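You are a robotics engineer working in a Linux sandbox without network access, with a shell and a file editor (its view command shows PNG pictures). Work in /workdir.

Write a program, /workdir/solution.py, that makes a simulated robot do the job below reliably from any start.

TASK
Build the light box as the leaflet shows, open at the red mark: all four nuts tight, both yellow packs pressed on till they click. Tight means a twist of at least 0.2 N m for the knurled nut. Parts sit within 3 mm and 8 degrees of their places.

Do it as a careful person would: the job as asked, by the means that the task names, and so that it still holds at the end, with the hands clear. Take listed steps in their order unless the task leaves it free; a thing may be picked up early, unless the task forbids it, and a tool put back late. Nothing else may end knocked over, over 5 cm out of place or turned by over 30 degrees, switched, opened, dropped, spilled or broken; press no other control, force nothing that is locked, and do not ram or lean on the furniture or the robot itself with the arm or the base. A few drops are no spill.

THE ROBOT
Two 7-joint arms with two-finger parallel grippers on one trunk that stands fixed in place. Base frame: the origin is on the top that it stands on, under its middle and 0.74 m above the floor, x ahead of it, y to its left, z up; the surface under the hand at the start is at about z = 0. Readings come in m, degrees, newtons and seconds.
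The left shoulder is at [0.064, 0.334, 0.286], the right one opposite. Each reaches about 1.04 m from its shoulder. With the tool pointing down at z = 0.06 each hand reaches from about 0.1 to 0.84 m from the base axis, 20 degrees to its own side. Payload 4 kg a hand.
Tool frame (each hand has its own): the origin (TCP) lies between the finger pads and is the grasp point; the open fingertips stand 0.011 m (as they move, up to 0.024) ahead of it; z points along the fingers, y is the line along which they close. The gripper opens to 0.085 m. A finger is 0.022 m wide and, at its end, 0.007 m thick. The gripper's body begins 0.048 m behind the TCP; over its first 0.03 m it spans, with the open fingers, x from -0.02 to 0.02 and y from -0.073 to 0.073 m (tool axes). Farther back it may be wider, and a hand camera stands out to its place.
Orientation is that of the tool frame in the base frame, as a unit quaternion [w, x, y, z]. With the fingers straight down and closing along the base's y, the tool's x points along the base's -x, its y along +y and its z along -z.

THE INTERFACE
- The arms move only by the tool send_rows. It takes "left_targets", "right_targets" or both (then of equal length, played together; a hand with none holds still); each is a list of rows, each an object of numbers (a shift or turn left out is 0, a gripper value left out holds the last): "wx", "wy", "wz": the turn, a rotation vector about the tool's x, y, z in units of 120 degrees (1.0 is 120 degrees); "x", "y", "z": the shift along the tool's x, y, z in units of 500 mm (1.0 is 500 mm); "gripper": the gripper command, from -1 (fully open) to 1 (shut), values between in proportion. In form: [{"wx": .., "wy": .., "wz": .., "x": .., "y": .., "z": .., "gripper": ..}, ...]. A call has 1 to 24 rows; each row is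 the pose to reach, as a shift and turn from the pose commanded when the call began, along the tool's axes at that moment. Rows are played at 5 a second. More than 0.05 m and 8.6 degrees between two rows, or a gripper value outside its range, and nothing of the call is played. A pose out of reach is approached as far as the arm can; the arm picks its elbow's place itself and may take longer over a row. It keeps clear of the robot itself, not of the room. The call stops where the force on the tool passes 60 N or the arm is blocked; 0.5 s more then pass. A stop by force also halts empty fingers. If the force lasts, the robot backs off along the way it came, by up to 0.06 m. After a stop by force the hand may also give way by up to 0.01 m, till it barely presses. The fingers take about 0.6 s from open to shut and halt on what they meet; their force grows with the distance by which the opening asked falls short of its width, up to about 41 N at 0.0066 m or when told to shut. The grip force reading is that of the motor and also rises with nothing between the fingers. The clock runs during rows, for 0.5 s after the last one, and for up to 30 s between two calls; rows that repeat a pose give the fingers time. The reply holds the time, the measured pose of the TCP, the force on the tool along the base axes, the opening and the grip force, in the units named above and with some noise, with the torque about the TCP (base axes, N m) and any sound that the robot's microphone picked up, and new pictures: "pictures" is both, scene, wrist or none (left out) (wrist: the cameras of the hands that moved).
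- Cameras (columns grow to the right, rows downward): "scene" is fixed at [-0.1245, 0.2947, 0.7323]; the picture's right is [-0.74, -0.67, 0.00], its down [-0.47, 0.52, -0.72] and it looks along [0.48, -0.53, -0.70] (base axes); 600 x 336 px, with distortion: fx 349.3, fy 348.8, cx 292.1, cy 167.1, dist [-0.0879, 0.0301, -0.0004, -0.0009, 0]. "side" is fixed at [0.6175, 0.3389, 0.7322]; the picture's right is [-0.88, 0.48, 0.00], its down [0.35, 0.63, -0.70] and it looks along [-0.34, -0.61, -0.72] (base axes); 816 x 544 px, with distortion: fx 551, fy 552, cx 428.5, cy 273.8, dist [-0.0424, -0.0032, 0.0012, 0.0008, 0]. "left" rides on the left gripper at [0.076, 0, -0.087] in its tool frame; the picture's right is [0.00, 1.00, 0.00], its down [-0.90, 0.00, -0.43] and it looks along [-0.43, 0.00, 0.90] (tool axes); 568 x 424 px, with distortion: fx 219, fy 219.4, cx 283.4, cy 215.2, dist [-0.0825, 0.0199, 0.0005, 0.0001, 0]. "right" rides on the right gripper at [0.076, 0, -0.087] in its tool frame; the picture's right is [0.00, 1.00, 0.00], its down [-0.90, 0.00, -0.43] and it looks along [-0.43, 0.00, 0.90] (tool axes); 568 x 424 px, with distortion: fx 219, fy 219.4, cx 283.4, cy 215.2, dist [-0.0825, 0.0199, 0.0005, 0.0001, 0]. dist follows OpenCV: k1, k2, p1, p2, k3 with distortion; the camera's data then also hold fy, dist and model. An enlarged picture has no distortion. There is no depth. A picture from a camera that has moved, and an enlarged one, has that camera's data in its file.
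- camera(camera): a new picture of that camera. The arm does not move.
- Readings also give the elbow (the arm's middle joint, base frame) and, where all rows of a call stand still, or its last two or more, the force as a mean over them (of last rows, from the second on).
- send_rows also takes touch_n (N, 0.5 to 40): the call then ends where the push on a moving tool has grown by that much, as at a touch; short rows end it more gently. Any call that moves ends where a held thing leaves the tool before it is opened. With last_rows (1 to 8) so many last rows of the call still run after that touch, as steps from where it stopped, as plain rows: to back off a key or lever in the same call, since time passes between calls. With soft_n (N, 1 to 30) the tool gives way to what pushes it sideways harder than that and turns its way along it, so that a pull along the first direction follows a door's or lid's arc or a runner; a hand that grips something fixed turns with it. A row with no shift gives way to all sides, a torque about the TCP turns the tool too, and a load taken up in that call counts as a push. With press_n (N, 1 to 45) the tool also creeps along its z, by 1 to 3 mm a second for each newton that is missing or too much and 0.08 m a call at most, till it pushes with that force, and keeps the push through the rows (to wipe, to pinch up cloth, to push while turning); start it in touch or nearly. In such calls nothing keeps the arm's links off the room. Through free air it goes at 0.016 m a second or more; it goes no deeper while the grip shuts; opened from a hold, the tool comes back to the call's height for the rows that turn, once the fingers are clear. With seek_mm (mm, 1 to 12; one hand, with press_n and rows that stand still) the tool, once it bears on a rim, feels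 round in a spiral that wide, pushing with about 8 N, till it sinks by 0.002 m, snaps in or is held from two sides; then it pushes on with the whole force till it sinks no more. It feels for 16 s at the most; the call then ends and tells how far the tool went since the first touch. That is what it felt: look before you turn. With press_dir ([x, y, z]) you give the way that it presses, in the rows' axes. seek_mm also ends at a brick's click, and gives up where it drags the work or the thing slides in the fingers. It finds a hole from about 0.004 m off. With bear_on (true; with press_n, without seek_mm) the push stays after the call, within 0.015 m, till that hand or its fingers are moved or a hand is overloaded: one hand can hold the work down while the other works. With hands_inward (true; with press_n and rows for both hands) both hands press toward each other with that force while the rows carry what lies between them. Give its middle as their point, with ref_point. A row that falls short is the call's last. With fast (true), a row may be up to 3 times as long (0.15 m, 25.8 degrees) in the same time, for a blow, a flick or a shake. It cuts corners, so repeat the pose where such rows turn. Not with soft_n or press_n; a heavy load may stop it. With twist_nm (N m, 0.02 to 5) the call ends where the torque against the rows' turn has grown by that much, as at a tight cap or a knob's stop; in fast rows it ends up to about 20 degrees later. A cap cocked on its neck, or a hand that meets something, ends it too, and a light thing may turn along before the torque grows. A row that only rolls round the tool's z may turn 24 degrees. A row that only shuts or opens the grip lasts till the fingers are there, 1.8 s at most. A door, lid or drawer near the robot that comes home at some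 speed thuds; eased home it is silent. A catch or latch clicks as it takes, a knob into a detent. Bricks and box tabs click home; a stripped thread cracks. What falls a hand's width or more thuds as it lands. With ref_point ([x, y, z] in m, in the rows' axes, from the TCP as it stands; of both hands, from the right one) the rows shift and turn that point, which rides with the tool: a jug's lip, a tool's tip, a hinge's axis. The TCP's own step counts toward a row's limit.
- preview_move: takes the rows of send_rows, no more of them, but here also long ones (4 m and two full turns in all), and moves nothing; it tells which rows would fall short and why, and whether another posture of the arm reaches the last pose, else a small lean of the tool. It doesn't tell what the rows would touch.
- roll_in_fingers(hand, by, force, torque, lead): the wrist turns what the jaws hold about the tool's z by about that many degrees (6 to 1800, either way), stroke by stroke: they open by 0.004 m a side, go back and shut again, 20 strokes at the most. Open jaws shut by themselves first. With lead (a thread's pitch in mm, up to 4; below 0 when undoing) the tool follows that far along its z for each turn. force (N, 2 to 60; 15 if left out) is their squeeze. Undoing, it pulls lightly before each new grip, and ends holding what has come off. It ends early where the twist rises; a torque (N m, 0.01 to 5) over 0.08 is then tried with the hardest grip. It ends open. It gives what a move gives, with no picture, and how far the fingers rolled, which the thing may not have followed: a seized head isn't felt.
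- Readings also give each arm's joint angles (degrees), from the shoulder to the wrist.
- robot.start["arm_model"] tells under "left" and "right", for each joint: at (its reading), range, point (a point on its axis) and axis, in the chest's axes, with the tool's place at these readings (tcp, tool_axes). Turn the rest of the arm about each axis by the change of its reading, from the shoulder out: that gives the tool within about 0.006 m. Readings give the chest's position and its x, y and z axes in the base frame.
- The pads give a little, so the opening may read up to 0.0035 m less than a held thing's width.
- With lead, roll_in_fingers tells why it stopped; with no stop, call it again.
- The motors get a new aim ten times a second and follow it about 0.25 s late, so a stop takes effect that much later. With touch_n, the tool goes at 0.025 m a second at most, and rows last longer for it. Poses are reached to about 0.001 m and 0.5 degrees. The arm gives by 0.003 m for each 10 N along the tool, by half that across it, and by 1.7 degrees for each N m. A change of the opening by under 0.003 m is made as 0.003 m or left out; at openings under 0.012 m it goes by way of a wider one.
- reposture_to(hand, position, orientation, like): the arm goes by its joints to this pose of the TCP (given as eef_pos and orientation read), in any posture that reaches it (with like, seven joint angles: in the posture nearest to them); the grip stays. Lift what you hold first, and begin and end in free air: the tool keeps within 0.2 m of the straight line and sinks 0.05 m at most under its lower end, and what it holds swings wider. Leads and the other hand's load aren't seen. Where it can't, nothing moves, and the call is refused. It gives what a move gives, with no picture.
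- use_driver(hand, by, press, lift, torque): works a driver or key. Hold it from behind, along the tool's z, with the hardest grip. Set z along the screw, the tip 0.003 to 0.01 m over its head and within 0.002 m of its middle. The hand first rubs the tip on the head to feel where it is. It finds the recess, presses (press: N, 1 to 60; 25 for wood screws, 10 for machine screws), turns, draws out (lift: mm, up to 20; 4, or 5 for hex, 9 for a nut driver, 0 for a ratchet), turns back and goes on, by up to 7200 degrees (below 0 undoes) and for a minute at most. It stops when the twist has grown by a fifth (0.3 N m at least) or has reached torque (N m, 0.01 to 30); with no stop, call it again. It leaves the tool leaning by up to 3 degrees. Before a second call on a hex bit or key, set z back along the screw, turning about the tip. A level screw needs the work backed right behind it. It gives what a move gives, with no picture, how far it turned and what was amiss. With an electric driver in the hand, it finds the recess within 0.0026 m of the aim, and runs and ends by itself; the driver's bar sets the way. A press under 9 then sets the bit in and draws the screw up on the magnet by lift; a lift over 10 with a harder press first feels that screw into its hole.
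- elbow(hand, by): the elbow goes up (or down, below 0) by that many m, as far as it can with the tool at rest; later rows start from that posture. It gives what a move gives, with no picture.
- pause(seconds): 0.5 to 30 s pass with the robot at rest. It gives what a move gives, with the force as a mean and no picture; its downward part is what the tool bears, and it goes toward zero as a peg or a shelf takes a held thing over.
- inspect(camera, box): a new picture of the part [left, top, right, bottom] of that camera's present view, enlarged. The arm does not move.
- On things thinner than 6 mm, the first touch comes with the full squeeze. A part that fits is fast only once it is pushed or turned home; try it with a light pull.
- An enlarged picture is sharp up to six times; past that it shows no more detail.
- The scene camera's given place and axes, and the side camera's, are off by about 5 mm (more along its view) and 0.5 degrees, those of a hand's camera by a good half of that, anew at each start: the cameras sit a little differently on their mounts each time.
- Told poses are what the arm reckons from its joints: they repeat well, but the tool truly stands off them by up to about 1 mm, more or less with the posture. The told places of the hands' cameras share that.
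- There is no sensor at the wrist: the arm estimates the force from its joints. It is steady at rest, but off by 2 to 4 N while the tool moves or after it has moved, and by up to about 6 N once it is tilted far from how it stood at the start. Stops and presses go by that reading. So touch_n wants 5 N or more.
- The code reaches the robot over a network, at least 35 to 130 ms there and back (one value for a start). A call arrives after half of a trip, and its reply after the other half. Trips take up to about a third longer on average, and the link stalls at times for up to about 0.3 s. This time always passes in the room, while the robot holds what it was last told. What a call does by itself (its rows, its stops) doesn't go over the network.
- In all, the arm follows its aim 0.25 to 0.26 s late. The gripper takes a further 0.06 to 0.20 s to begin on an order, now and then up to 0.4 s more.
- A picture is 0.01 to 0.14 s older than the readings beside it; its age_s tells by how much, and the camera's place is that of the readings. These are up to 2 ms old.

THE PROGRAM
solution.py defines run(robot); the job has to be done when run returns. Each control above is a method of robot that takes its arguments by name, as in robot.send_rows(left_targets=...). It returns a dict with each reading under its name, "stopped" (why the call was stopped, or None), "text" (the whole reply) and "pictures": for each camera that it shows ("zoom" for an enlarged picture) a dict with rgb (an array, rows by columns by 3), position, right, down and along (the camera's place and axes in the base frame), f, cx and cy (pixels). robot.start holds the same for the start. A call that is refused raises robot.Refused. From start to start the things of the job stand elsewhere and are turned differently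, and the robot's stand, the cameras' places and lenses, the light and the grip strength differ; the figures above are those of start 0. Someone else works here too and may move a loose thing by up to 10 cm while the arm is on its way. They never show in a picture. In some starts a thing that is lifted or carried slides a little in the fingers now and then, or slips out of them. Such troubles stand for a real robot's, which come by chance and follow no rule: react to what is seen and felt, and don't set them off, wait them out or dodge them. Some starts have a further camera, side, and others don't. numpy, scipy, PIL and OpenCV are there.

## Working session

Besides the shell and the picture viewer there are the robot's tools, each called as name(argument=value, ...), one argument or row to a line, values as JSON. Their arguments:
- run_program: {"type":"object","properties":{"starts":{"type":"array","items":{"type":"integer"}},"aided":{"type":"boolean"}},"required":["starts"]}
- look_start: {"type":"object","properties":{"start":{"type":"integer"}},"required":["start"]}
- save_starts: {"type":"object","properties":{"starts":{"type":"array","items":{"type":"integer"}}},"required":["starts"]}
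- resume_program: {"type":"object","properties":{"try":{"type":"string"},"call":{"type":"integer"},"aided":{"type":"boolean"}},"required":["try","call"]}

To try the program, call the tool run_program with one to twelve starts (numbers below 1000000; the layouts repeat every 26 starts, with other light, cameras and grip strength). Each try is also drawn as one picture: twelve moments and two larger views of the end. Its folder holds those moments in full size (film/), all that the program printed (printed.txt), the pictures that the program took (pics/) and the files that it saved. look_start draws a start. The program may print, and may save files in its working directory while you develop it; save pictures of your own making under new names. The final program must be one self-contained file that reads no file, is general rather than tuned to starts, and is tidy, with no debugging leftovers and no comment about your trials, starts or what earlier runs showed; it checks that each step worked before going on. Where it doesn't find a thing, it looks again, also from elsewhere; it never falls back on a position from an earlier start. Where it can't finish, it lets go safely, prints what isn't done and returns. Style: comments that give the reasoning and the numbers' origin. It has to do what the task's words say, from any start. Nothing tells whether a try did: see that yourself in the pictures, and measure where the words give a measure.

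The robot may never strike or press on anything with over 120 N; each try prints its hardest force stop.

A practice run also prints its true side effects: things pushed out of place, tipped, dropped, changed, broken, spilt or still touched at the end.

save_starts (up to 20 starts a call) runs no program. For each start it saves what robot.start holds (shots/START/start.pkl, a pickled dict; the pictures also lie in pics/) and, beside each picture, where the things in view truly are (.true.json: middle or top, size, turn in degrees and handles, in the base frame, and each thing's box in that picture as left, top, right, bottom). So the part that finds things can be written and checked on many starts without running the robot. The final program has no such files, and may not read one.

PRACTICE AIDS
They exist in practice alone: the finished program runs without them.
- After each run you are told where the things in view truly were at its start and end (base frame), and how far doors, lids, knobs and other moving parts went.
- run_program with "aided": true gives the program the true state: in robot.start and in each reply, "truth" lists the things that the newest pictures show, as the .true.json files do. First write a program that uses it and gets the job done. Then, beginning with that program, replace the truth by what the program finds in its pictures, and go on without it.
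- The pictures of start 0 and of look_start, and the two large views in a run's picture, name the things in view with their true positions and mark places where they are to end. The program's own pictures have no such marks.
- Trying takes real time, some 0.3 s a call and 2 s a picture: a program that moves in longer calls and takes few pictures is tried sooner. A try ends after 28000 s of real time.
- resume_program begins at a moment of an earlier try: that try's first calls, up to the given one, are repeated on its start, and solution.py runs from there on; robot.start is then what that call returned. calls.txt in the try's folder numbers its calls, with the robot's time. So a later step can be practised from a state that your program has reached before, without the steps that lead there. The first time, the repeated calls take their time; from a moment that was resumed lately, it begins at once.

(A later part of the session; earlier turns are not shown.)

```bash
cd /workdir && cat src/70_job.py
```

```text
# ---------------------------------------------------------------- looking and handling

def finger_shape(opening):
    """The fingers and their links, as far as they hide things from the hand camera."""
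    shape, h, t = Shape(), opening / 2, tips_ahead(opening)
    for s in (-1, 1):
        shape.solid(rectangle(0.022, 0.006, 0, s * (h + 0.0048)), t - 0.04, t)
        shape.solid(rectangle(0.03, 0.03, 0, s * (h + 0.018)), -0.06, t - 0.03)
    return shape.solid(rectangle(0.04, 0.14), -0.09, -0.06)


def likeliest(shift, noise):
    """How a part has moved in the jaws, from a measured shift.  One picture hardly tells a
    shift along its view from none, so weigh it against what is usual: a firm hold, or a slide."""
    cases = []
    for chance, spread in ((0.85, (0.7, 0.7, 0.4, 0.3, 0.4, 0.4)), (0.15, (2, 0.7, 8, 0.3, 3, 0.4))):
        prior = np.diag((np.repeat([MM, DEG], 3) * spread) ** 2)
        weighed = np.linalg.solve(prior + noise, shift)
        cases.append((2 * np.log(chance) - shift @ weighed - np.linalg.slogdet(prior + noise)[1], prior @ weighed))
    return max(cases, key=lambda case: case[0])[1]


# The left hand: out of the way, and looking at what the right one holds up over the middle of the table.
PARKED, WATCHING, SHOWING = hand_pose([0.3, 0.55, 0.36], 40), hand_pose([0.35, 0.42, 0.34], 90, 42), [0.35, -0.02, 0.3]


# In enlarged views from three sides, parts fitted to 0.6 or better and look-alikes to 0.55 or worse.
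SEEN = 0.57


class Worker:
    """Looks at things, takes them up and sets them down."""

    def __init__(self, robot):
        self.arm, self.room = Arm(robot), Room()
        self.wide = View(robot.start["pictures"]["right"])
        self.camera = inv(self.arm.pose) @ self.wide.told
        self.mount, self.calibrated, self.wood = np.eye(4), False, None
        # The held thing; the hand in its frame when it was taken, and as last measured.
        self.held = self.taken = self.grasp = None

    def foresee(self, hand):
        """The hand camera's view from this pose, without its picture."""
        view = self.wide
        view.told, view.mount, view.blockers = hand @ self.camera, self.mount, [(finger_shape(self.arm.opening), hand)]
        if self.arm.holding:
            view.blockers.append((self.held.kind.shape, hand @ inv(self.grasp)))
        return view

    def zoom(self, camera, wide, points, margin, pixel=0.0):
        """The part of a camera's wide view that shows these points, enlarged
        6 times at most, and no more than till a pixel there is of this size."""
        uv = np.clip(wide.project(points), 0, wide.size)
        low, high = uv.min(0) - margin, uv.max(0) + margin
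        least = pixel * wide.focal[0] / np.linalg.norm(points.mean(0) - wide.pose[:3, 3])
        half = np.clip(max(*(high - low) / wide.size, least), 1 / 6, 1) * wide.size / 2
        middle = np.clip((low + high) / 2, half, wide.size - half)
        return self.arm.picture(camera, np.rint(np.r_[middle - half, middle + half]).astype(int).tolist())

    def look(self, points=None, margin=8, pixel=0.0, at_held=False):
        """A view by the hand camera: all of it, or enlarged to these points."""
        wide = self.foresee(self.arm.pose)
        picture = self.arm.picture("right") if points is None else self.zoom("right", wide, points, margin, pixel)
        return View(picture, self.mount, wide.blockers[:1 if at_held else 2])

    def load(self):
        return apply(inv(self.grasp), self.held.kind.corners) if self.arm.holding else ()

    def rise(self):
        high = raised(self.arm.aim, self.load())
        if high[2, 3] > self.arm.aim[2, 3] + MM and self.arm.move(high, 0.015):
            raise Trouble("the hand was stopped on its way up")

    def travel(self, T):
        """Up to cruising height and across to above T.  Long ways go by the joints,
        since rows that turn the hand swing the elbow out toward the wall."""
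        self.rise()
        arm, load = self.arm, self.load()
        goal = raised(T, load)
        if (np.abs(untwist(inv(arm.aim) @ goal)) < np.repeat([0.07, 6 * DEG], 3)).all() and not arm.move(goal, 0.015):
            return
        for stop in self.room.route(arm.aim, goal, arm.opening, load):
            self.swing(stop)

    def swing(self, T, halvings=2):
        """The robot refuses some wide swings whole, but makes them in halves."""
        try:
            if self.arm.reposture(T):
                raise Trouble("the arm was stopped on its way")
        except Refused:
            if not halvings:
                raise
            for stop in links((posture(self.arm.aim) + posture(T)) / 2)[1], T:
                self.swing(stop, halvings - 1)

    def calibrate(self):
        """The camera's error on its mount stays with the hand and the plate stays on the table,
        so views of the plate with the wrist turned four ways give both."""
        guess, corners = self.room.base, BASE.corners[1::2]
        views, seen = [], []
        for turn in (-135, -45, 45, 135):
            self.travel(hand_pose(guess[:3, 3], azimuth(guess[:3, 3]) + turn))
            view = self.look(apply(guess, corners), 14)
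            rough = on_table(12 * MM, 3) + [(Z, 6 * MM)]
            found = fit([view], BASE.shape, guess, rough)
            found = refine([view], BASE.shape, found.pose, rough + [(ROLL, DEG), (PITCH, DEG)], ())
            if found.quality > 0.6:
                views.append(view)
                seen.append(view.project(apply(found.pose, corners)))
        if len(views) < 4:
            raise Trouble("the base can't be made out from all sides")

        def base(p):
            return guess @ twist(np.r_[p[6:8], 0, p[8:]])

        def misses(p):
            for view in views:
                view.mount = twist(p[:6])
            pixels = [view.project(apply(base(p), corners)) - uv for view, uv in zip(views, seen)]
            # Corners are good to 0.2 px; the mount is off by about 3 mm and a quarter degree.
            return np.r_[np.ravel(pixels) / 0.2, p[:3] / (3 * MM), p[3:6] / (0.25 * DEG)]

        p = least_squares(misses, np.zeros(11), x_scale=1e-3).x
        self.mount, self.calibrated, self.room.base = twist(p[:6]), True, upright(base(p))

    def near_view(self, thing, reach):
        """Pixels finer than a third of a millimetre would only show where the shapes are a little off."""
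        corners = [apply(thing.pose, thing.kind.corners) + (x, y, 0) for x, y in rectangle(2 * reach, 2 * reach)]
        return self.look(np.vstack(corners), 4, MM / 3)

    def measure(self, thing, views, reach, turn):
        """Renew the pose of a loose thing from close views of it."""
        kind = thing.kind
        others = self.room.bodies(thing) + [(SLOT, thing.pose)] * (kind in PANELS)
        found = fit(views, kind.shape, thing.pose, standing(kind, reach, turn), others)
        if found.quality < 0.4:
            raise Trouble(f"the {kind.name} isn't where it was")
        thing.pose = found.pose

    def examine(self, guess):
        """What enlarged views from three sides make of a thing: its stance, its pose and how well that fits."""
        room, views = self.room, []
        corners = np.vstack([apply(guess.pose, guess.kind.corners) + (x, y, 0) for x, y in rectangle(0.04, 0.04)])
        eye = [*guess.middle[:2], max(0.31, guess.middle[2] + 0.25)]
        # Far from the shoulder, only a hand that leans back gets its camera there.
        hands = [hand_pose((0, 0, 0), azimuth(eye) + turn, lean)
                 for turn, lean in ((0, 0), (60, 0), (-60, 0), (120, 0), (-120, 0), (0, -25), (0, -45))]
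        for side in np.c_[circle(2, n=3), np.zeros(3)]:
            poses = [raised(shifted(T, eye + side * out - apply(T, self.camera[:3, 3]))) for out in (0.13, 0.09, 0.05, 0, -0.05) for T in hands]
            poses = [T for T in poses if reachable(T) and min(room.clearance([T], self.arm.opening)) > 0.01]
            for T in sorted(poses, key=lambda T: -round(self.foresee(T).shows(corners).mean(), 1))[:4]:
                with suppress(Trouble):
                    self.travel(T)
                    views.append(self.near_view(guess, 0.02))
                    break
        feet = np.unique(np.maximum(guess.pose[2, 3] + np.array([-0.01, 0, 0.01]), 0))
        return hunt(views, self.wood, guess.kind, feet, room.bodies(), 1, [guess])[0] if views else Thing(guess.kind, guess.pose, 0)

    def reach_for(self, thing, grip):
        """Bring the open jaws round a thing, looking from high up and again from just above it."""
        arm, kind = self.arm, thing.kind

        def hand(height=0.0):
            return above(thing.gripped @ grip.coming, height)

        self.rise()
        arm.grip(grip.opening)
        # From straight above a panel is a mere line; its ends show well only from the sides.
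        views = []
        for aside in (0.055, -0.055) if kind in PANELS else (0,):
            self.travel(shifted(hand(kind.bite + 0.03), upright(thing.pose)[:3, 1] * aside))
            views.append(self.near_view(thing, 8 * MM))
        self.measure(thing, views, 8 * MM, 5)
        near = hand(kind.bite + 0.03)
        if arm.move(shifted(near, UP * (arm.aim[2, 3] - near[2, 3])), 0.015) or arm.move(near, 0.02, touch_n=12):
            raise Trouble(f"the hand met something above the {kind.name}")
        self.measure(thing, [self.near_view(thing, 3 * MM)] + views * (kind in PANELS), 3 * MM, 1)
        if arm.move(hand(kind.bite + 0.005), 0.01, touch_n=8) or arm.move(hand(), 0.004, touch_n=8):
            if arm.pose[2, 3] > hand(2.5 * MM)[2, 3]:
                raise Trouble(f"the fingers met something at the {kind.name}")

    def take(self, thing, grip):
        """A thing that can't be taken is looked for anew, and then tried in another grip."""
        arm, room, kind = self.arm, self.room, thing.kind
        try:
            self.reach_for(thing, grip)
            arm.grip(0)
            if not -min(4.5 * MM, grip.span / 2) < arm.opening - grip.span < 2 * MM:
                arm.grip(grip.opening)
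                raise Trouble(f"the jaws didn't close on the {kind.name}")
        except Trouble:
            room.bumps.append(thing.gripped @ grip.coming)
            raise
        finally:
            room.loose.remove(thing)
        # The pads centre the part and lay its faces flat on themselves; along them it stays where it was.
        reached = grip.shut @ inv(thing.gripped @ grip.coming) @ arm.pose
        across = grip.shut[:3, 1] * ((reached - grip.shut)[:3, 3] @ grip.shut[:3, 1])
        self.grasp = self.taken = hand_pose(reached[:3, 3] - across, yaw_of(grip.shut), lean_of(reached))
        self.held, arm.holding, thing.pose = thing, grip.span, arm.pose @ inv(self.grasp)
        # Draw it gently off its peg or out of its slot.
        arm.move(above(arm.aim, 0.03), 0.008)

    def gauge(self):
        """Measure how the held part sits in the jaws."""
        kind, hand = self.held.kind, self.arm.pose
        pads = flat(*apply(self.taken, UP * 0.012), yaw_of(self.taken))
        guess, taken = hand @ inv(self.grasp), hand @ inv(self.taken)
        view = self.look(apply(guess, kind.corners), 16, at_held=True)
        free = about(pads, zip(np.eye(6), (2 * MM, MM, 4 * MM, DEG, 2 * DEG, DEG)))
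        firm = fit([view], kind.shape, guess, about(pads, [(X, 2 * MM), (Y, MM)]))
        slid = fit([view], kind.shape, shifted(taken, -UP * kind.bite * 0.4),
                   about(pads, [(X, 4 * MM), (Y, MM), (Z, kind.bite * 0.6), (PITCH, 5 * DEG)]))
        firm, slid = (refine([view], kind.shape, f.pose, free, ()) for f in (firm, slid))
        found = slid if slid.quality > firm.quality + 0.08 else firm
        if found.quality > 0.4:
            # Shading moves whole edges by some 0.15 mm, and a part shows about six of them.
            pixels = 0.15 * MM * view.focal[0] / np.linalg.norm(view.pose[:3, 3] - apply(taken, pads[:3, 3]))
            noise = np.linalg.inv(6 * found.hold / pixels ** 2 + np.diag(np.repeat([0.05, 1.0], 3) ** -2))
            shift = likeliest(untwist(inv(taken @ pads) @ found.pose @ pads), noise)
            self.grasp = inv(pads @ twist(shift) @ inv(pads)) @ self.taken

    def show(self):
        """Measure a held panel, which its own hand sees edge on, with the other hand's camera.  Shown
        both ways round, that camera's error cancels, except along the fingers; the own camera gives that."""
        arm, kind, shifts = self.arm, self.held.kind, []
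        middle = inv(self.grasp) @ frame(UP * kind.height / 2)
        for yaw in (0, 180):
            self.travel(hand_pose(SHOWING, yaw))
            arm.reposture(WATCHING, "left")
            guess = arm.pose @ inv(self.grasp)
            picture = self.zoom("left", View(arm.picture("left")), apply(guess, kind.corners), 14)
            view = View(picture, blockers=self.foresee(arm.pose).blockers[:1])
            freedom = about(frame(UP * kind.height / 2), [(X, 0.015), (Y, 0.008), (Z, 0.015), (PITCH, 8 * DEG)])
            found = fit([view], kind.shape, guess, freedom)
            if found.quality > 0.5:
                shifts.append(untwist(inv(guess @ self.grasp @ middle) @ found.pose @ self.grasp @ middle))
        arm.reposture(PARKED, "left")
        if len(shifts) == 2:
            held = middle @ twist(np.mean(shifts, 0) * [1, 0, 1, 0, 1, 0]) @ inv(middle) @ inv(self.grasp)
            view = self.look(apply(arm.pose @ held, kind.corners), 16, at_held=True)
            found = fit([view], kind.shape, arm.pose @ held, about(inv(held), [(Y, MM), (Z, 0.008)]))
            self.grasp = self.taken = inv(found.pose) @ arm.pose

    def release(self):
        self.arm.grip(self.arm.holding + 2 * self.held.kind.spare)
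        self.arm.move(above(self.arm.aim, 0.03), 0.01)
        self.rise()

    def set_down(self, T, stance):
        """Put the held part on the table or its holder, in this stance; it is let go only
        once it stands.  The push also turns back a part that has pivoted in the jaws."""
        arm, kind = self.arm, self.held.kind
        hand = T @ (frame() if stance is kind else kind.tip) @ self.taken
        self.travel(hand)
        arm.move(above(hand, kind.bite + 0.01), 0.02, touch_n=12)
        arm.move(above(hand, -0.005), 0.002, touch_n=12 if kind in PANELS else 6)
        if arm.pose[2, 3] > hand[2, 3] + kind.bite:
            raise Trouble(f"something is in the way of setting the {kind.name} down")
        self.held.kind, self.held.pose = stance, T
        self.room.loose.append(self.held)
        self.release()

    def relay(self, thing, spots, stance, worth):
        """Move a part to one of these spots in whatever grip it allows, if that costs less than worth."""
        turnable = not thing.kind.round and thing.kind.height < 0.06 and thing.pose[2, 3] < 5 * MM
        cost, plan = self.room.plan(thing, spots, stance, range(-45, 46, 15) if turnable else (0,))
        if cost < worth:
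            grip, thing.pose, target = plan
            self.take(thing, grip)
            self.set_down(target, stance)
        return cost < worth

    def stand_up(self, thing):
        """Tip a fallen part back, a quarter turn at a time, and see how it then lies; returns it once it
        is upright.  The hand leans far for that, so from a tight spot the part is first moved as it lies."""
        room = self.room
        for _ in range(4):
            kind = thing.kind
            if kind.before is kind:
                return thing
            spots = room.free_spots(kind.before, thing.middle)
            if not self.relay(thing, spots, kind.before, 14):
                roomy = (T for T in room.free_spots(kind, thing.middle) if room.plan(Thing(kind, T), spots, kind.before)[0] < 12)
                self.relay(thing, list(islice(roomy, 16)), kind, 24)
                if not self.relay(thing, room.free_spots(kind.before, thing.middle), kind.before, 40):
                    return None
            room.loose.remove(thing)
            thing = self.examine(thing)
            if thing.quality < SEEN:
                raise Trouble(f"the {kind.name} isn't where it was set down")
            room.loose.append(thing)
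```

```bash
cd /workdir && cat src/80_build.py; cat dev/log.py dev/inj.py dev/x16.py build.sh resume.sh dev/cl.sh
```

```text
# ---------------------------------------------------------------- building

class Step:
    """One part of the leaflet.  entry is the height at which it meets its guide; it
    counts as in place if it stops less than slack above its place (in the base's frame)."""

    def __init__(self, kind, place, entry, slack):
        self.kind, self.place, self.entry, self.slack = kind, place, entry, slack * MM


# The red mark is on the base's -y side.  A nut meets its thread 6.6 mm above its place,
# a pack its contacts 2.4 mm above; each slack is well under what a part on a rim would show.
LEAFLET = ([Step(PUCK, flat(0, 0, RECESS_FLOOR, 0), PLATE, 3)]
           + [Step(POST, flat(x, y, PLATE, 0), ROD_TOP, 32) for x, y in RODS]
           + [Step(BACKDROP, flat(0, 0.065, PLATE, 0), POST_TOP, 30)]
           + [Step(DIFFUSER, flat(x, 0, PLATE, 90), POST_TOP, 30) for x in (0.09, -0.09)]
           + [Step(RAIL, flat(x, 0, POST_TOP, 90), ROD_TOP, 9) for x in (0.09, -0.09)]
           + [Step(BAR, flat(0, y, RAIL_TOP, 0), ROD_TOP, 9) for y in (0.065, -0.065)]
           + [Step(NUT, flat(x, y, BAR_TOP, 0), ROD_TOP, 9) for x, y in RODS]
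           + [Step(PACK, flat(0, y, BAR_TOP, 0), BAR_TOP + 4 * MM, 5.5) for y in (0.065, -0.065)])
THREAD = 6.6 * MM
MARK = np.c_[rectangle(12 * MM, 2 * MM, 0, -0.074), [PLATE] * 4]


class Builder(Worker):
    """Works through the leaflet."""

    def __init__(self, robot):
        super().__init__(robot)
        self.todo, self.surveys, self.clicked, self.furniture = list(LEAFLET), 0, False, None

    def overlook(self):
        """Pictures of the whole work place, each time from somewhat other places."""
        room, aside = self.room, circle(0.05, n=5)[2 * self.surveys % 5] * (self.surveys > 0)
        self.surveys += 1
        views = []
        if self.wood is None:
            self.travel(hand_pose([0.42, -0.17, 0.35], 0))
            views.append(self.look())
            self.wood = wood_tint(views[0])
            room.wall = Clutter(views, self.wood, []).wall
        right, middle, left = room.wall + 0.15, room.wall + 0.42, min(room.wall + 0.66, 0.08)
        for place in ((0.45, right), (0.45, middle), (0.42, left), (0.22, left), (0.22, middle), (0.22, right)):
            # Close to the shoulder the elbow swings back, where it may meet the wall.
            poses = [hand_pose([*(place + aside + [ahead, 0]), 0.35], 0) for ahead in np.arange(5) * 0.025]
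            self.travel(max(poses, key=lambda T: min(room.clearance([T], self.arm.opening, self.load())[0], 0.015)))
            views.append(self.look())
        return views

    def find_base(self, views):
        """The plate looks the same from both ends; the red mark tells them apart
        at first, and later the way that it stood before."""
        room = self.room
        guesses = [t.pose for t in sightings(views, self.wood, BASE, 0, [], 3)] + ([] if room.base is None else [room.base])
        if room.base is not None:
            guesses = [T @ rot("z", 180 * (T[:3, 0] @ room.base[:3, 0] < 0)) for T in guesses]
        found = max((fit(views, room.box(), T, on_table(6 * MM, 3)) for T in guesses), key=lambda f: f.quality, default=Fit(None))
        if found.quality < 0.5:
            raise Trouble("the base isn't in sight")
        if room.base is None:
            ends = [found.pose, found.pose @ rot("z", 180)]
            red = [colour_at(views, self.wood, "mark", apply(T, MARK)) for T in ends]
            if max(red) < 3 * min(red) + 0.02:
                raise Trouble("the red mark can't be made out")
            found.pose = ends[np.argmax(red)]
        room.base = found.pose

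    def survey(self):
        """Find the base, the parts that are still to go in, and what else stands around."""
        room = self.room
        self.arm.reposture(PARKED, "left")
        views = self.overlook()
        self.find_base(views)
        if not self.calibrated:
            self.calibrate()
            for view in views:
                view.mount = self.mount
            # Tall things first, since they hide the low ones.
            for kind in (POST, BACKDROP, DIFFUSER, RAIL, BAR, PUCK, PACK, NUT):
                room.loose += detect(views, self.wood, kind, self.missing(kind), [Thing(BASE, room.base)] + room.loose)
        else:
            room.loose = [t for t in room.loose if self.unmoved(t, views)]
        room.clutter = Clutter(views, self.wood, room.bodies())
        room.wall, self.furniture = room.clutter.wall, self.furniture or room.clutter
        if self.missing(self.todo[0].kind):
            self.recover(self.todo[0], views)
            room.clutter = Clutter(views, self.wood, room.bodies())

    def unmoved(self, thing, views):
        found = rated(views, self.wood, thing, standing(thing.kind, 2 * MM, 1), self.room.bodies(thing))
        return found.quality > 0.68 and np.linalg.norm(found.middle - thing.middle) < 4 * MM

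    def missing(self, kind):
        return sum(step.kind is kind for step in self.todo) - sum(t.kind in kind.stances for t in self.room.loose)

    def recover(self, step, views):
        """Look for parts that were dropped or moved: on the table, the base and the holders, and at their place in the box."""
        room, kind = self.room, step.kind
        guesses = hunt(views, self.wood, kind, (0, 0.012, max(0.022, step.place[2, 3])), room.bodies(), self.missing(kind) + 3)
        # What has stood there from the start, like the leaflet with its drawings, is less likely to be the part.
        for guess in guesses:
            guess.quality -= 0.2 * (self.furniture.distance(guess.middle) < 0)
        guesses = best_first(guesses)[:5]
        sure = [t for t in guesses if t.quality > 0.7]
        for guess in sure + [Thing(kind, room.base @ step.place)] + [t for t in guesses[len(sure):] if t.quality > 0.3]:
            if self.missing(kind):
                thing = self.examine(guess)
                if thing.quality > SEEN and all(np.linalg.norm(thing.middle - t.middle) > 0.015 for t in room.loose):
                    room.loose.append(thing)

    def fetch(self, step):
        """Take up the handiest part for this step; returns its place, turned to suit the hand.
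        One that has fallen over or onto the base goes first, since it may be in the way of the others."""
        room, kind = self.room, step.kind
        things, goals = [t for t in room.loose if t.kind in kind.stances], [room.base @ step.place]
        things = list(filter(None, [self.stand_up(t) for t in things if t.kind is not kind])) or [t for t in things if t.kind is kind]
        if not things:
            raise Trouble(f"no {kind.name} is in sight that the hand can get at")
        cost, plan, thing = min((room.plan(t, goals, kind) + (t,) for t in things),
                                key=lambda option: option[0] - 20 * overlap(option[2], Thing(BASE, room.base)))
        if cost > 12 and kind not in PANELS and self.relay(thing, room.free_spots(kind, thing.middle), kind, cost - 4):
            cost, plan = room.plan(thing, goals, kind)
        if plan is None:
            raise Trouble(f"the hand can't get at the {kind.name}")
        grip, thing.pose, target = plan
        self.take(thing, grip)
        return inv(room.base) @ target

    def guide(self, kind, place):
        """What leads the part to its place: the recess, the bar, or the rod or post at the camera's end.
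        Returns its shape, its pose on the base, points that the camera must see, and its play."""
        if kind is PUCK:
            return RECESS, frame(), RECESS.points[::6, 0], on_table(3 * MM)
        if kind is PACK:
            return BAR.shape, shifted(place, -UP * BAR.height), PACK.corners[::2] * 1.2 + UP * BAR.height, on_table(3 * MM, 1)
        end = apply(place, self.grasp[:3, 0] * [kind.length / 2, 0, 0])
        x, y = min(RODS, key=lambda rod: np.linalg.norm(rod - end[:2]))
        if kind in PANELS:
            return POST.shape, frame((x, y, PLATE)), POST.corners[1::2], on_table(2 * MM, 3)
        tip = Solid(rectangle(8 * MM, 8 * MM), max(place[2, 3], POST_TOP), ROD_TOP)
        return rods_shape([(0, 0)]), frame((x, y, 0)), tip.corners, on_table(2 * MM)

    def hover(self, place, points):
        """Hold the part over its place, no farther back or aside than it takes to see these points past it."""
        room = self.room
        hand = raised(room.base @ place @ self.grasp, self.load())

        def merit(T):
            free = reachable(T) and room.clearance([T], self.arm.opening, self.load())[0] > 5 * MM
            return free, self.foresee(T).shows(points).sum()

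        steps = [(0, 0), (12, 0), (25, 0), (40, 0)] + [(back, side) for back in (0, 25) for side in (25, -25, 45, -45)]
        self.travel(max((shifted(hand, upright(hand)[:3, :2] @ [-back, side] * MM) for back, side in steps), key=merit))

    def sight(self, kind, place, again):
        """Measure both the held part and its guide; returns the hand's pose for the seated part.
        One camera sees both from one spot, so most of its error drops out."""
        room = self.room
        shape, at, points, play = self.guide(kind, place)
        self.hover(place, apply(room.base @ at, points))
        self.gauge()
        slide = np.abs(untwist(self.taken @ inv(self.grasp))) > np.repeat([2 * MM, 0.7 * DEG], 3)
        if kind in PANELS and (again or slide.any()):
            self.show()
            self.hover(place, apply(room.base @ at, points))
        found = fit([self.look()], room.box(), room.base, on_table(6 * MM, 2))
        if found.quality < 0.4:
            raise Trouble("the base isn't where it was")
        room.base = found.pose
        guess = room.base @ at
        others = [(s, T) for s, T in room.bodies() if s is not BASE.shape and (s is not shape or apart(T, guess) > 5 * MM)]
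        found = fit([self.look(apply(guess, points), 10)], shape, guess, play, others)
        return shifted(room.base @ place, (found.pose - guess)[:3, 3] * (found.quality > 0.5)) @ self.grasp

    def lower(self, step, seat):
        """Down toward the seat, by touch; whether the part got there.  If not, the hand is back above the guide."""
        arm = self.arm
        entry = shifted(seat, UP * (step.entry - step.place[2, 3]))
        if arm.pose[2, 3] > entry[2, 3] + 0.012:
            arm.move(shifted(entry, UP * (arm.aim[2, 3] - entry[2, 3])), 0.015)
            if arm.move(shifted(entry, UP * 0.02), 0.02, touch_n=12):
                raise Trouble(f"the {step.kind.name} met something above its place")
        caught = arm.move(shifted(entry, UP * 0.004), 0.008, touch_n=8) or arm.move(shifted(entry, -UP * 0.005), MM, touch_n=5)
        # Once it is in its guide, friction may stop it on the way, so try a little harder.
        for force in () if caught else (8, 12, 16):
            if arm.pose[2, 3] > seat[2, 3] + step.slack:
                arm.move(shifted(seat, -UP * 0.002), 0.003, touch_n=force)
        # A panel that stops short has slid in the jaws, or has pivoted and stands askew in its grooves.
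        short = arm.pose[2, 3] - seat[2, 3]
        if short < step.slack and (short < 6 * MM or step.kind not in PANELS or self.spot(step)):
            return True
        arm.move(shifted(arm.aim, UP * (entry[2, 3] + 0.008 - arm.aim[2, 3])), 0.005)
        return False

    def insert(self, step, place):
        """Guides leave about a millimetre of play.  If the part lands on a rim, measure
        again, since it may have slid in the jaws, and then feel round that far."""
        ring = circle(2.6 * MM, n=6)[[0, 3, 1, 4, 2, 5]]
        for attempt, (x, y) in enumerate([(0, 0), (0, 0), *ring]):
            if self.lower(step, shifted(self.sight(step.kind, place, attempt > 0), (x, y, 0))):
                return
        raise Trouble(f"the {step.kind.name} doesn't go into its place")

    def spot(self, step):
        """The part of this step if the hand camera, from above its place, sees it there; else None."""
        room, kind = self.room, step.kind
        T = shifted(room.base @ step.place, UP * THREAD * (kind is NUT))
        view = self.look(apply(T, kind.corners), 14, MM / 3, at_held=True)
        found = fit([view], kind.shape, T, on_table(2 * MM, 0 if kind.round else 1) + [(Z, 3 * MM)], room.bodies())
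        colour = colour_at([view], self.wood, kind.name, apply(found.pose, kind.skin), room.bodies())
        self.seen = found.quality, colour
        # The empty recess has the puck's outline, and the bare bar has edges like a pack's.
        least_edges, least_colour = {PUCK: (0.5, 0.1), PACK: (0.4, 0.22), RAIL: (0.75, 0),
                                     BAR: (0.75, 0.1), BACKDROP: (0.75, 0)}.get(kind, (0.6, 0))
        return Thing(kind, found.pose) if found.quality > least_edges and colour >= least_colour else None

    def in_place(self, step, thing):
        """Whether a part that was found after a mishap has stayed in its place or slid into it."""
        kind, off = step.kind, inv(self.room.base @ step.place) @ thing.pose
        miss = apply(off, UP * kind.height / 2) - UP * kind.height / 2
        miss[2] -= np.clip(miss[2], 0, THREAD * (kind is NUT))
        straight = off[2, 2] > np.cos(4 * DEG) and (kind.round or abs(wrap(yaw_of(off), kind.symmetry)) < 4)
        return thing.kind is kind and straight and np.linalg.norm(miss) < 2.5 * MM and (self.clicked or kind is not PACK)

    def press_home(self):
        """Push the held pack on until it clicks, with 50 N at most."""
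        arm = self.arm
        arm.heard = ""
        # The arm gives 3 mm for each 10 N, so each row adds under 7 N.
        for _ in range(12):
            if "snap" in arm.heard or arm.force > 46 or arm.play([shifted(arm.aim, -UP * 0.002)]):
                break
        arm.play([shifted(arm.aim, UP * arm.force * 0.3 * MM)])
        # A pack that stands a light pull is home even if its click went unheard.
        self.clicked = "snap" in arm.heard or arm.move(shifted(arm.pose, UP * 0.008), MM, touch_n=6)
        if not self.clicked:
            raise Trouble("the pack didn't click")

    def tighten(self, nut):
        """Run a nut down its thread (1 mm pitch, six turns) with an upright hand centred on it.  The wrist's
        torque reading is coarse, so ask for well over 0.2 N m and take a stop only when it repeats."""
        arm, p = self.arm, nut.pose[:3, 3]
        nut.pose, grip = flat(*p, azimuth(p)), Grip(NUT)
        grip.coming = shifted(grip.coming, UP * 0.002)
        self.reach_for(nut, grip)
        stops = 0
        for _ in range(9):
            stopped = arm.call("roll_in_fingers", hand="right", by=720, lead=1.0, torque=0.38, force=25)
            stops = stops + 1 if stopped and "torque" in stopped else 0
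            if stops == 2 or stopped and not stops:
                break
        self.rise()
        if stops < 2:
            raise Trouble("the nut didn't get tight")

    def build(self, step):
        room, kind = self.room, step.kind
        part = next((t for t in room.loose if self.in_place(step, t)), None)
        if part:
            room.loose.remove(part)
        else:
            self.insert(step, self.fetch(step))
            if kind is PACK:
                self.press_home()
            self.release()
            part = self.spot(step)
            if part is None:
                raise Trouble(f"the {kind.name} isn't seen in its place")
        if kind is NUT:
            self.tighten(part)
        room.built.append(Thing(kind, step.place))
        self.clicked = False

    def put_back(self):
        """Empty the hand: where the part came from, or else on open table."""
        if self.arm.holding:
            kind = self.held.kind
            try:
                self.set_down(self.held.pose, kind)
            except Dropped:
                raise
            except Trouble:
                for T in self.room.free_spots(kind, self.held.middle, 1)[:1]:
                    self.set_down(T, kind)

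    def work(self):
        failures, unsure = 0, not self.surveys
        while self.todo and failures < 8:
            # The hand's shape is drawn a little large, so as a last resort it may seem to graze things.
            self.room.least_gap = 2 * MM if failures < 3 else -3 * MM
            try:
                if unsure:
                    self.put_back()
                    self.survey()
                self.build(self.todo[0])
            except Trouble as trouble:
                print(f"{self.todo[0].kind.name}: {trouble}")
                failures, unsure = failures + 1, True
            else:
                self.todo.pop(0)
                failures, unsure = 0, False


def run(robot):
    builder = Builder(robot)
    builder.work()

# ---- development harness
import pickle,time,os,base64,zlib,sys,traceback
HARD={}; NFIT=[0]; NCALL=[0]; TRUTH=[None]; W=[None]; CLOCK=[0]
def say(*a): open('log.txt','a').write(' '.join(str(np.round(x,4)) if isinstance(x,(float,np.ndarray)) else str(x) for x in a)+'\n')
def mm(v): return '('+' '.join('%.1f'%x for x in np.r_[v[:3]*1e3,np.degrees(v[3:])])+')'
def short(T): return '[%.1f %.1f %.1f %.1f°]'%(*(T[:3,3]*1e3),yaw_of(T))
_print=print
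def print(*a): say('PRINT',*a); open('ev.txt','a').write(f'{NCALL[0]} '+' '.join(map(str,a))+'\n')
def overlay_pic(tag,view,shape,pose,others,q):
    n=NFIT[0]; NFIT[0]+=1
    im=np.ascontiguousarray(np.clip(view.rgb[...,::-1],0,255).astype(np.uint8))
    uv,_,_=outline_in(view,shape,pose,np.eye(6)[:1],others)
    for u,v in uv: cv2.circle(im,(int(u*8),int(v*8)),7,(255,0,255),-1,cv2.LINE_AA,3)
    os.makedirs('fits',exist_ok=True); cv2.putText(im,f'{n} {tag} {q:.2f}',(4,18),0,.6,(0,255,255),2); cv2.imwrite(f'fits/{n:03d}.jpg',im,[1,80])
    return n,len(uv)
_fit=fit
def fit(views,shape,T,freedom,others=()):
    f=_fit(views,shape,T,freedom,others); fr=sys._getframe(1); who=fr.f_code.co_name
    if who=='rated': who=fr.f_back.f_code.co_name
    if who not in('detect','<genexpr>','<listcomp>','hunt','unmoved'):
        n,c=overlay_pic(who,views[0],shape,f.pose,others,f.quality)
        say('  FIT',n,who,'pic',getattr(views[0],'number',None),'q %.2f n %d'%(f.quality,c),mm(untwist(inv(T)@f.pose)))
    return f
class Spy:
    def __init__(s,robot): s.r=robot; s.start=robot.start; s.Refused=robot.Refused
    def __getattr__(s,c):
        def call(**k):
            NCALL[0]+=1
            try: t=getattr(s.r,c)(**k)
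            except s.Refused as e: say(NCALL[0],c,'REFUSED',e); raise
            CLOCK[0]=t.get('clock',CLOCK[0])
            if c in('camera','inspect','preview_move'):
                TRUTH[0]=t.get('truth')
                for p in t['pictures'].values(): p['number']=NCALL[0]
                return t
            rows=k.get('right_targets',[])
            o=' '.join(f'{a}={round(b,4) if isinstance(b,float) else b}' for a,b in k.items() if a not in('right_targets','like','position','orientation','hand'))
            if rows and 'gripper' in rows[0]: o+='grip %.2f'%rows[0]['gripper']
            known=('eef_pos','orientation','contact_force','wrist_torque','grip_width','grip_force','joint angles','elbow')
            extra=' | '.join(l for l in t['text'].split('\n') if not l.startswith(tuple(h+'_'+q for h in('left','right') for q in known)+('chest','clock','stopped','right joints allow','head pan','left_mean','right_mean','hardest','stops so','left joints allow')) and l!=t['stopped'])
            for l in t['text'].split('\n'):
                if l.startswith(('hardest','stops so')) and HARD.get(l[:5])!=l: HARD[l[:5]]=l; extra+=' !! '+l
            say(NCALL[0],c[:4],len(rows),o,'t',t['clock'],'p',' '.join('%.1f'%(x*1e3) for x in t['right_eef_pos']),'F',t['right_contact_force'],'w %.1f'%(t['right_grip_width']*1e3),t['right_grip_force'],(t['stopped'] or '')[:90],extra,*([t['right_wrist_torque'],t['right_joint angles'][6]] if c[:4]=='roll' else []))
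            return t
        return call
_vi=View.__init__
def _init(s,picture,*a,**k): _vi(s,picture,*a,**k); s.number=picture.get('number')
View.__init__=_init
def kname(k): return k.name+('' if k is k.stances[0] else '/%d'%k.stances.index(k))
KINDS={kname(s):s for k in list(globals().values()) if isinstance(k,Kind) for s in k.stances}
class Pk(pickle.Pickler):
    def persistent_id(s,o):
        if isinstance(o,Kind): return ('kind',kname(o))
        if isinstance(o,Step): return ('step',LEAFLET.index(o))
        if isinstance(o,Spy): return ('spy',0)
    def reducer_override(s,o):
        if isinstance(o,type) and o.__name__ in globals() and globals()[o.__name__] is o: return (eval,(f'__import__("builtins").G[{o.__name__!r}]',))
        return NotImplemented
import builtins,io; builtins.G=globals()
def save(w,name):
    rgb=w.wide.rgb; w.wide.rgb=None; st=w.arm.state; w.arm.state={}; cls={id(c):(c,c.gaps) for c in (w.room.clutter,w.furniture) if c}
    for c,g in cls.values(): c.gaps=np.int8(np.clip(g/.002,-100,100))
    b=io.BytesIO(); Pk(b).dump((NCALL[0],w.__dict__)); w.wide.rgb=rgb; w.arm.state=st
    for c,g in cls.values(): c.gaps=g
    os.makedirs('ck',exist_ok=True); open(f'ck/{NCALL[0]}.pkl','wb').write(zlib.compress(b.getvalue())); say('CHECKPOINT',NCALL[0],name)
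def make(robot):
    spy=Spy(robot)
    if 'RESUME' not in globals(): return Builder(spy)
    class Up(pickle.Unpickler):
        def persistent_load(s,p): return KINDS[p[1]] if p[0]=='kind' else LEAFLET[p[1]] if p[0]=='step' else spy
    NCALL[0],d=Up(io.BytesIO(zlib.decompress(base64.b64decode(RESUME)))).load()
    r=robot.pause(seconds=.5); r2=robot.camera(camera='right'); NCALL[0]+=2
    spy.start={**robot.start,**r,'pictures':r2['pictures']}
    w=Builder(spy); w.__dict__.update(d); w.arm.state=dict(spy.start)
    for c in {w.room.clutter,w.furniture}-{None}: c.gaps=c.gaps*.002
    return w
def after(cls,name,fn,before=None):
    old=getattr(cls,name)
    def new(s,*a,**k):
        if before: before(s,*a)
        r=old(s,*a,**k)
        if fn: fn(s,r,*a)
        return r
    setattr(cls,name,new)
after(Builder,'build',None,lambda w,step,*a:save(w,'STEP %d %s'%(LEAFLET.index(step),step.kind.name)))
after(Builder,'survey',lambda w,r:say('SURVEY base',short(w.room.base),'wall %.3f'%w.room.wall,'mount',mm(untwist(w.mount)),*[kname(t.kind)+short(t.pose) for t in w.room.loose]))
after(Worker,'take',None,lambda w,t,g:say('TAKE',kname(t.kind),short(t.pose),'lean %.0f'%lean_of(g.shut),'at',mm(g.shut[:3,3]),'turn %.0f %.0f'%(yaw_of(g.shut),yaw_of(g.coming))))
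def near_truth(p):
    c=[(np.linalg.norm(t['centre']-p),i,t) for i,t in enumerate(TRUTH[0] or []) if t['name']!='light box base']
    if c and min(c)[0]<.04: t=min(c)[2]; return 'TRUE-EST',mm(t['centre']-p),'tilt',t['tilt']
    return ()
after(Worker,'gauge',lambda w,r:say('  GAUGE',mm(untwist(w.taken@inv(w.grasp))),*near_truth(apply(w.arm.pose@inv(w.grasp),UP*w.held.kind.height/2))))
after(Builder,'spot',lambda w,r,step:say('SPOT',sys._getframe(2).f_code.co_name,step.kind.name,np.round(w.seen,2),*near_truth(apply(w.room.base@step.place,UP*step.kind.height/2))))
after(Builder,'lower',lambda w,r,step,seat:say('LOWER',step.kind.name,r,mm(w.arm.pose[:3,3]-seat[:3,3])))
def dump(views,name,extra): pickle.dump(([{k:v for k,v in x.__dict__.items() if k not in('rgb','blockers','_slopes')}|{'rgb':np.uint8(x.rgb),'hand':x.blockers[0][1]} for x in views],extra),open(name,'wb'))
def tell(t): return '%s q %.2f %s tilt %.0f'%(kname(t.kind),t.quality,mm(t.middle),np.degrees(np.arccos(min(t.pose[2,2],1))))
_hunt=hunt
def hunt(views,wood,kind,feet,others,count,guesses=()):
    r=_hunt(views,wood,kind,feet,others,count,guesses)
    if W[0] is None: return r
    if guesses:
        n=[overlay_pic('examine '+kname(r[0].kind),v,r[0].kind.shape,r[0].pose,others,r[0].quality)[0] for v in views]
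        say('EXAMINE',n,tell(guesses[0]),'->',tell(r[0]),*near_truth(r[0].middle)); open('ev.txt','a').write('   exam %d %s %s\n'%(n[0],tell(r[0]),' '.join(map(str,near_truth(r[0].middle)))))
        dump(views,f'exam{n[0]}.pkl',(W[0].arm.opening,wood,kname(guesses[0].kind),guesses[0].pose,[(kname(t.kind),t.pose) for t in W[0].room.loose]+[(kname(t.kind),W[0].room.base@t.pose) for t in W[0].room.built]+[('base',W[0].room.base)],TRUTH[0]))
    else: say('HUNT',*[tell(t)+';' for t in r[:5]])
    return r
after(Worker,'show',lambda w,r:say('  SHOWN',*near_truth(apply(w.arm.pose@inv(w.grasp),UP*w.held.kind.height/2))))
after(Worker,'relay',lambda w,r,t,spots,st,worth:say('RELAY',kname(t.kind),kname(st),worth,r))
after(Room,'plan',lambda room,r,t,*a:say('  PLAN',kname(t.kind),mm(t.middle),'cost %.1f'%r[0]))
def odd(w,views):
    if 'truth' not in w.arm.robot.start: return
    for t in w.arm.robot.r.camera(camera='scene')['truth']:
        if t['tilt']>6: say('ODD',t); open('ev.txt','a').write(f"   odd {t['name']} tilt {t['tilt']} {t['centre']}\n")
    NCALL[0]+=1
    dump(views,f'views{NCALL[0]}.pkl',w.arm.opening)
after(Builder,'overlook',odd)
def score(robot):
    if 'truth' not in robot.start: return ''
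    seen={}
    for cam in('scene','right'):
        for t in robot.camera(camera=cam)['truth']: seen[(t['name'],*t['centre'])]=t
    b=[t for t in seen.values() if t['name']=='light box base']
    if not b: return 'nobase'
    B=flat(*b[0]['centre'][:2],0,b[0]['yaw'])
    for t in seen.values(): say('END',t['name'],mm(apply(inv(B),t['centre'])),'yaw',round(wrap(t['yaw']-b[0]['yaw'])),'tilt',t['tilt'],t['foot_top_z'],{k:v for k,v in t.items() if k not in('name','centre','size','yaw','tilt','foot_top_z')} or '')
def run(robot):
    w=W[0]=make(robot)
    try: (main if 'main' in globals() else Builder.work)(w)
    except Exception: say(traceback.format_exc()); _print('CRASH',traceback.format_exc()[-300:])
    score(robot)
    _print('left',len(w.todo),'calls',NCALL[0],'t',CLOCK[0],'events',len(open('ev.txt').readlines()) if os.path.exists('ev.txt') else 0)


# ---- injected slips: INJ = {kind name: how many}; the jaws open a little at a random moment after the take
INJ=globals().get('INJ') or {}
BOX=globals().get('BOX',.25)
rng=np.random.default_rng(0); _fetch=Builder.fetch
def fetch(w,step):
    global rng
    place=_fetch(w,step); arm=w.arm; kind=step.kind
    if INJ.get(kind.name,0)>0:
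        INJ[kind.name]-=1; rng=np.random.default_rng(int(abs(arm.pose[0,3])*1e6))
        T=raised(arm.aim,w.load()); phase='rise'
        if rng.random()<BOX:
            phase='box'; w.travel(shifted(w.room.base@place@w.grasp,(*rng.normal(0,.006,2),0))); T=arm.aim
        else: T=shifted(arm.aim,(T-arm.aim)[:3,3]*rng.random())
        s={NUT:35,PACK:25,PUCK:20,BAR:5,RAIL:5,POST:4}.get(kind,2.5)
        S=T@rot('y',np.clip(rng.normal(0,s),-45,45))@rot('x',np.clip(rng.normal(0,s/2 if kind not in(BAR,RAIL) else 12),-25,25))
        arm.move(T,.015)
        if reachable(S) and min(w.room.clearance([S],arm.opening,w.load()))>.01: arm.reposture(S)
        p=(arm.pose@inv(w.grasp))[:3,3]; arm.grip(arm.holding+.008); arm.call('pause',arm.aim,seconds=1.5)
        w.rise(); save(w,'DROPPED')
        raise Dropped(f'INJECTED {phase} {mm(p)}')
    return place
Builder.fetch=fetch

INJ={'puck':1,'post':1,'rail':1,'light bar':1,'nut':2,'pack':1}
#!/bin/bash
# build.sh [dev files...] : src/*.py + the given files -> solution.py
cat /workdir/src/*.py "$@" > /workdir/solution.py && python -m py_compile /workdir/solution.py
#!/bin/bash
# resume.sh RUNDIR CALL devfiles...
python - "$1" "$2" > /tmp/resume.py <<'P'
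import sys,base64
print("\nRESUME=%r"%base64.b64encode(open(f'/workdir/runs/{sys.argv[1]}/ck/{sys.argv[2]}.pkl','rb').read()).decode())
P
shift; shift
/workdir/build.sh /tmp/resume.py "$@"
#!/bin/bash
# cl.sh RUN FROM TO : log lines between two call numbers
awk -v a=$2 -v b=$3 '{ if ($1 ~ /^[0-9]+$/) n=$1; if (n>=a && n<=b) print }' /workdir/runs/$1/log.txt | sed -e 's/right joints allow[^|]*|//' -e 's/left_mean[^|]*| right_mean[^|]*|//' -e 's/stopped in row \([0-9]*\) (right hand): the force on the tool changed.*; the/TOUCH \1/' | cut -c1-${4:-170}
```

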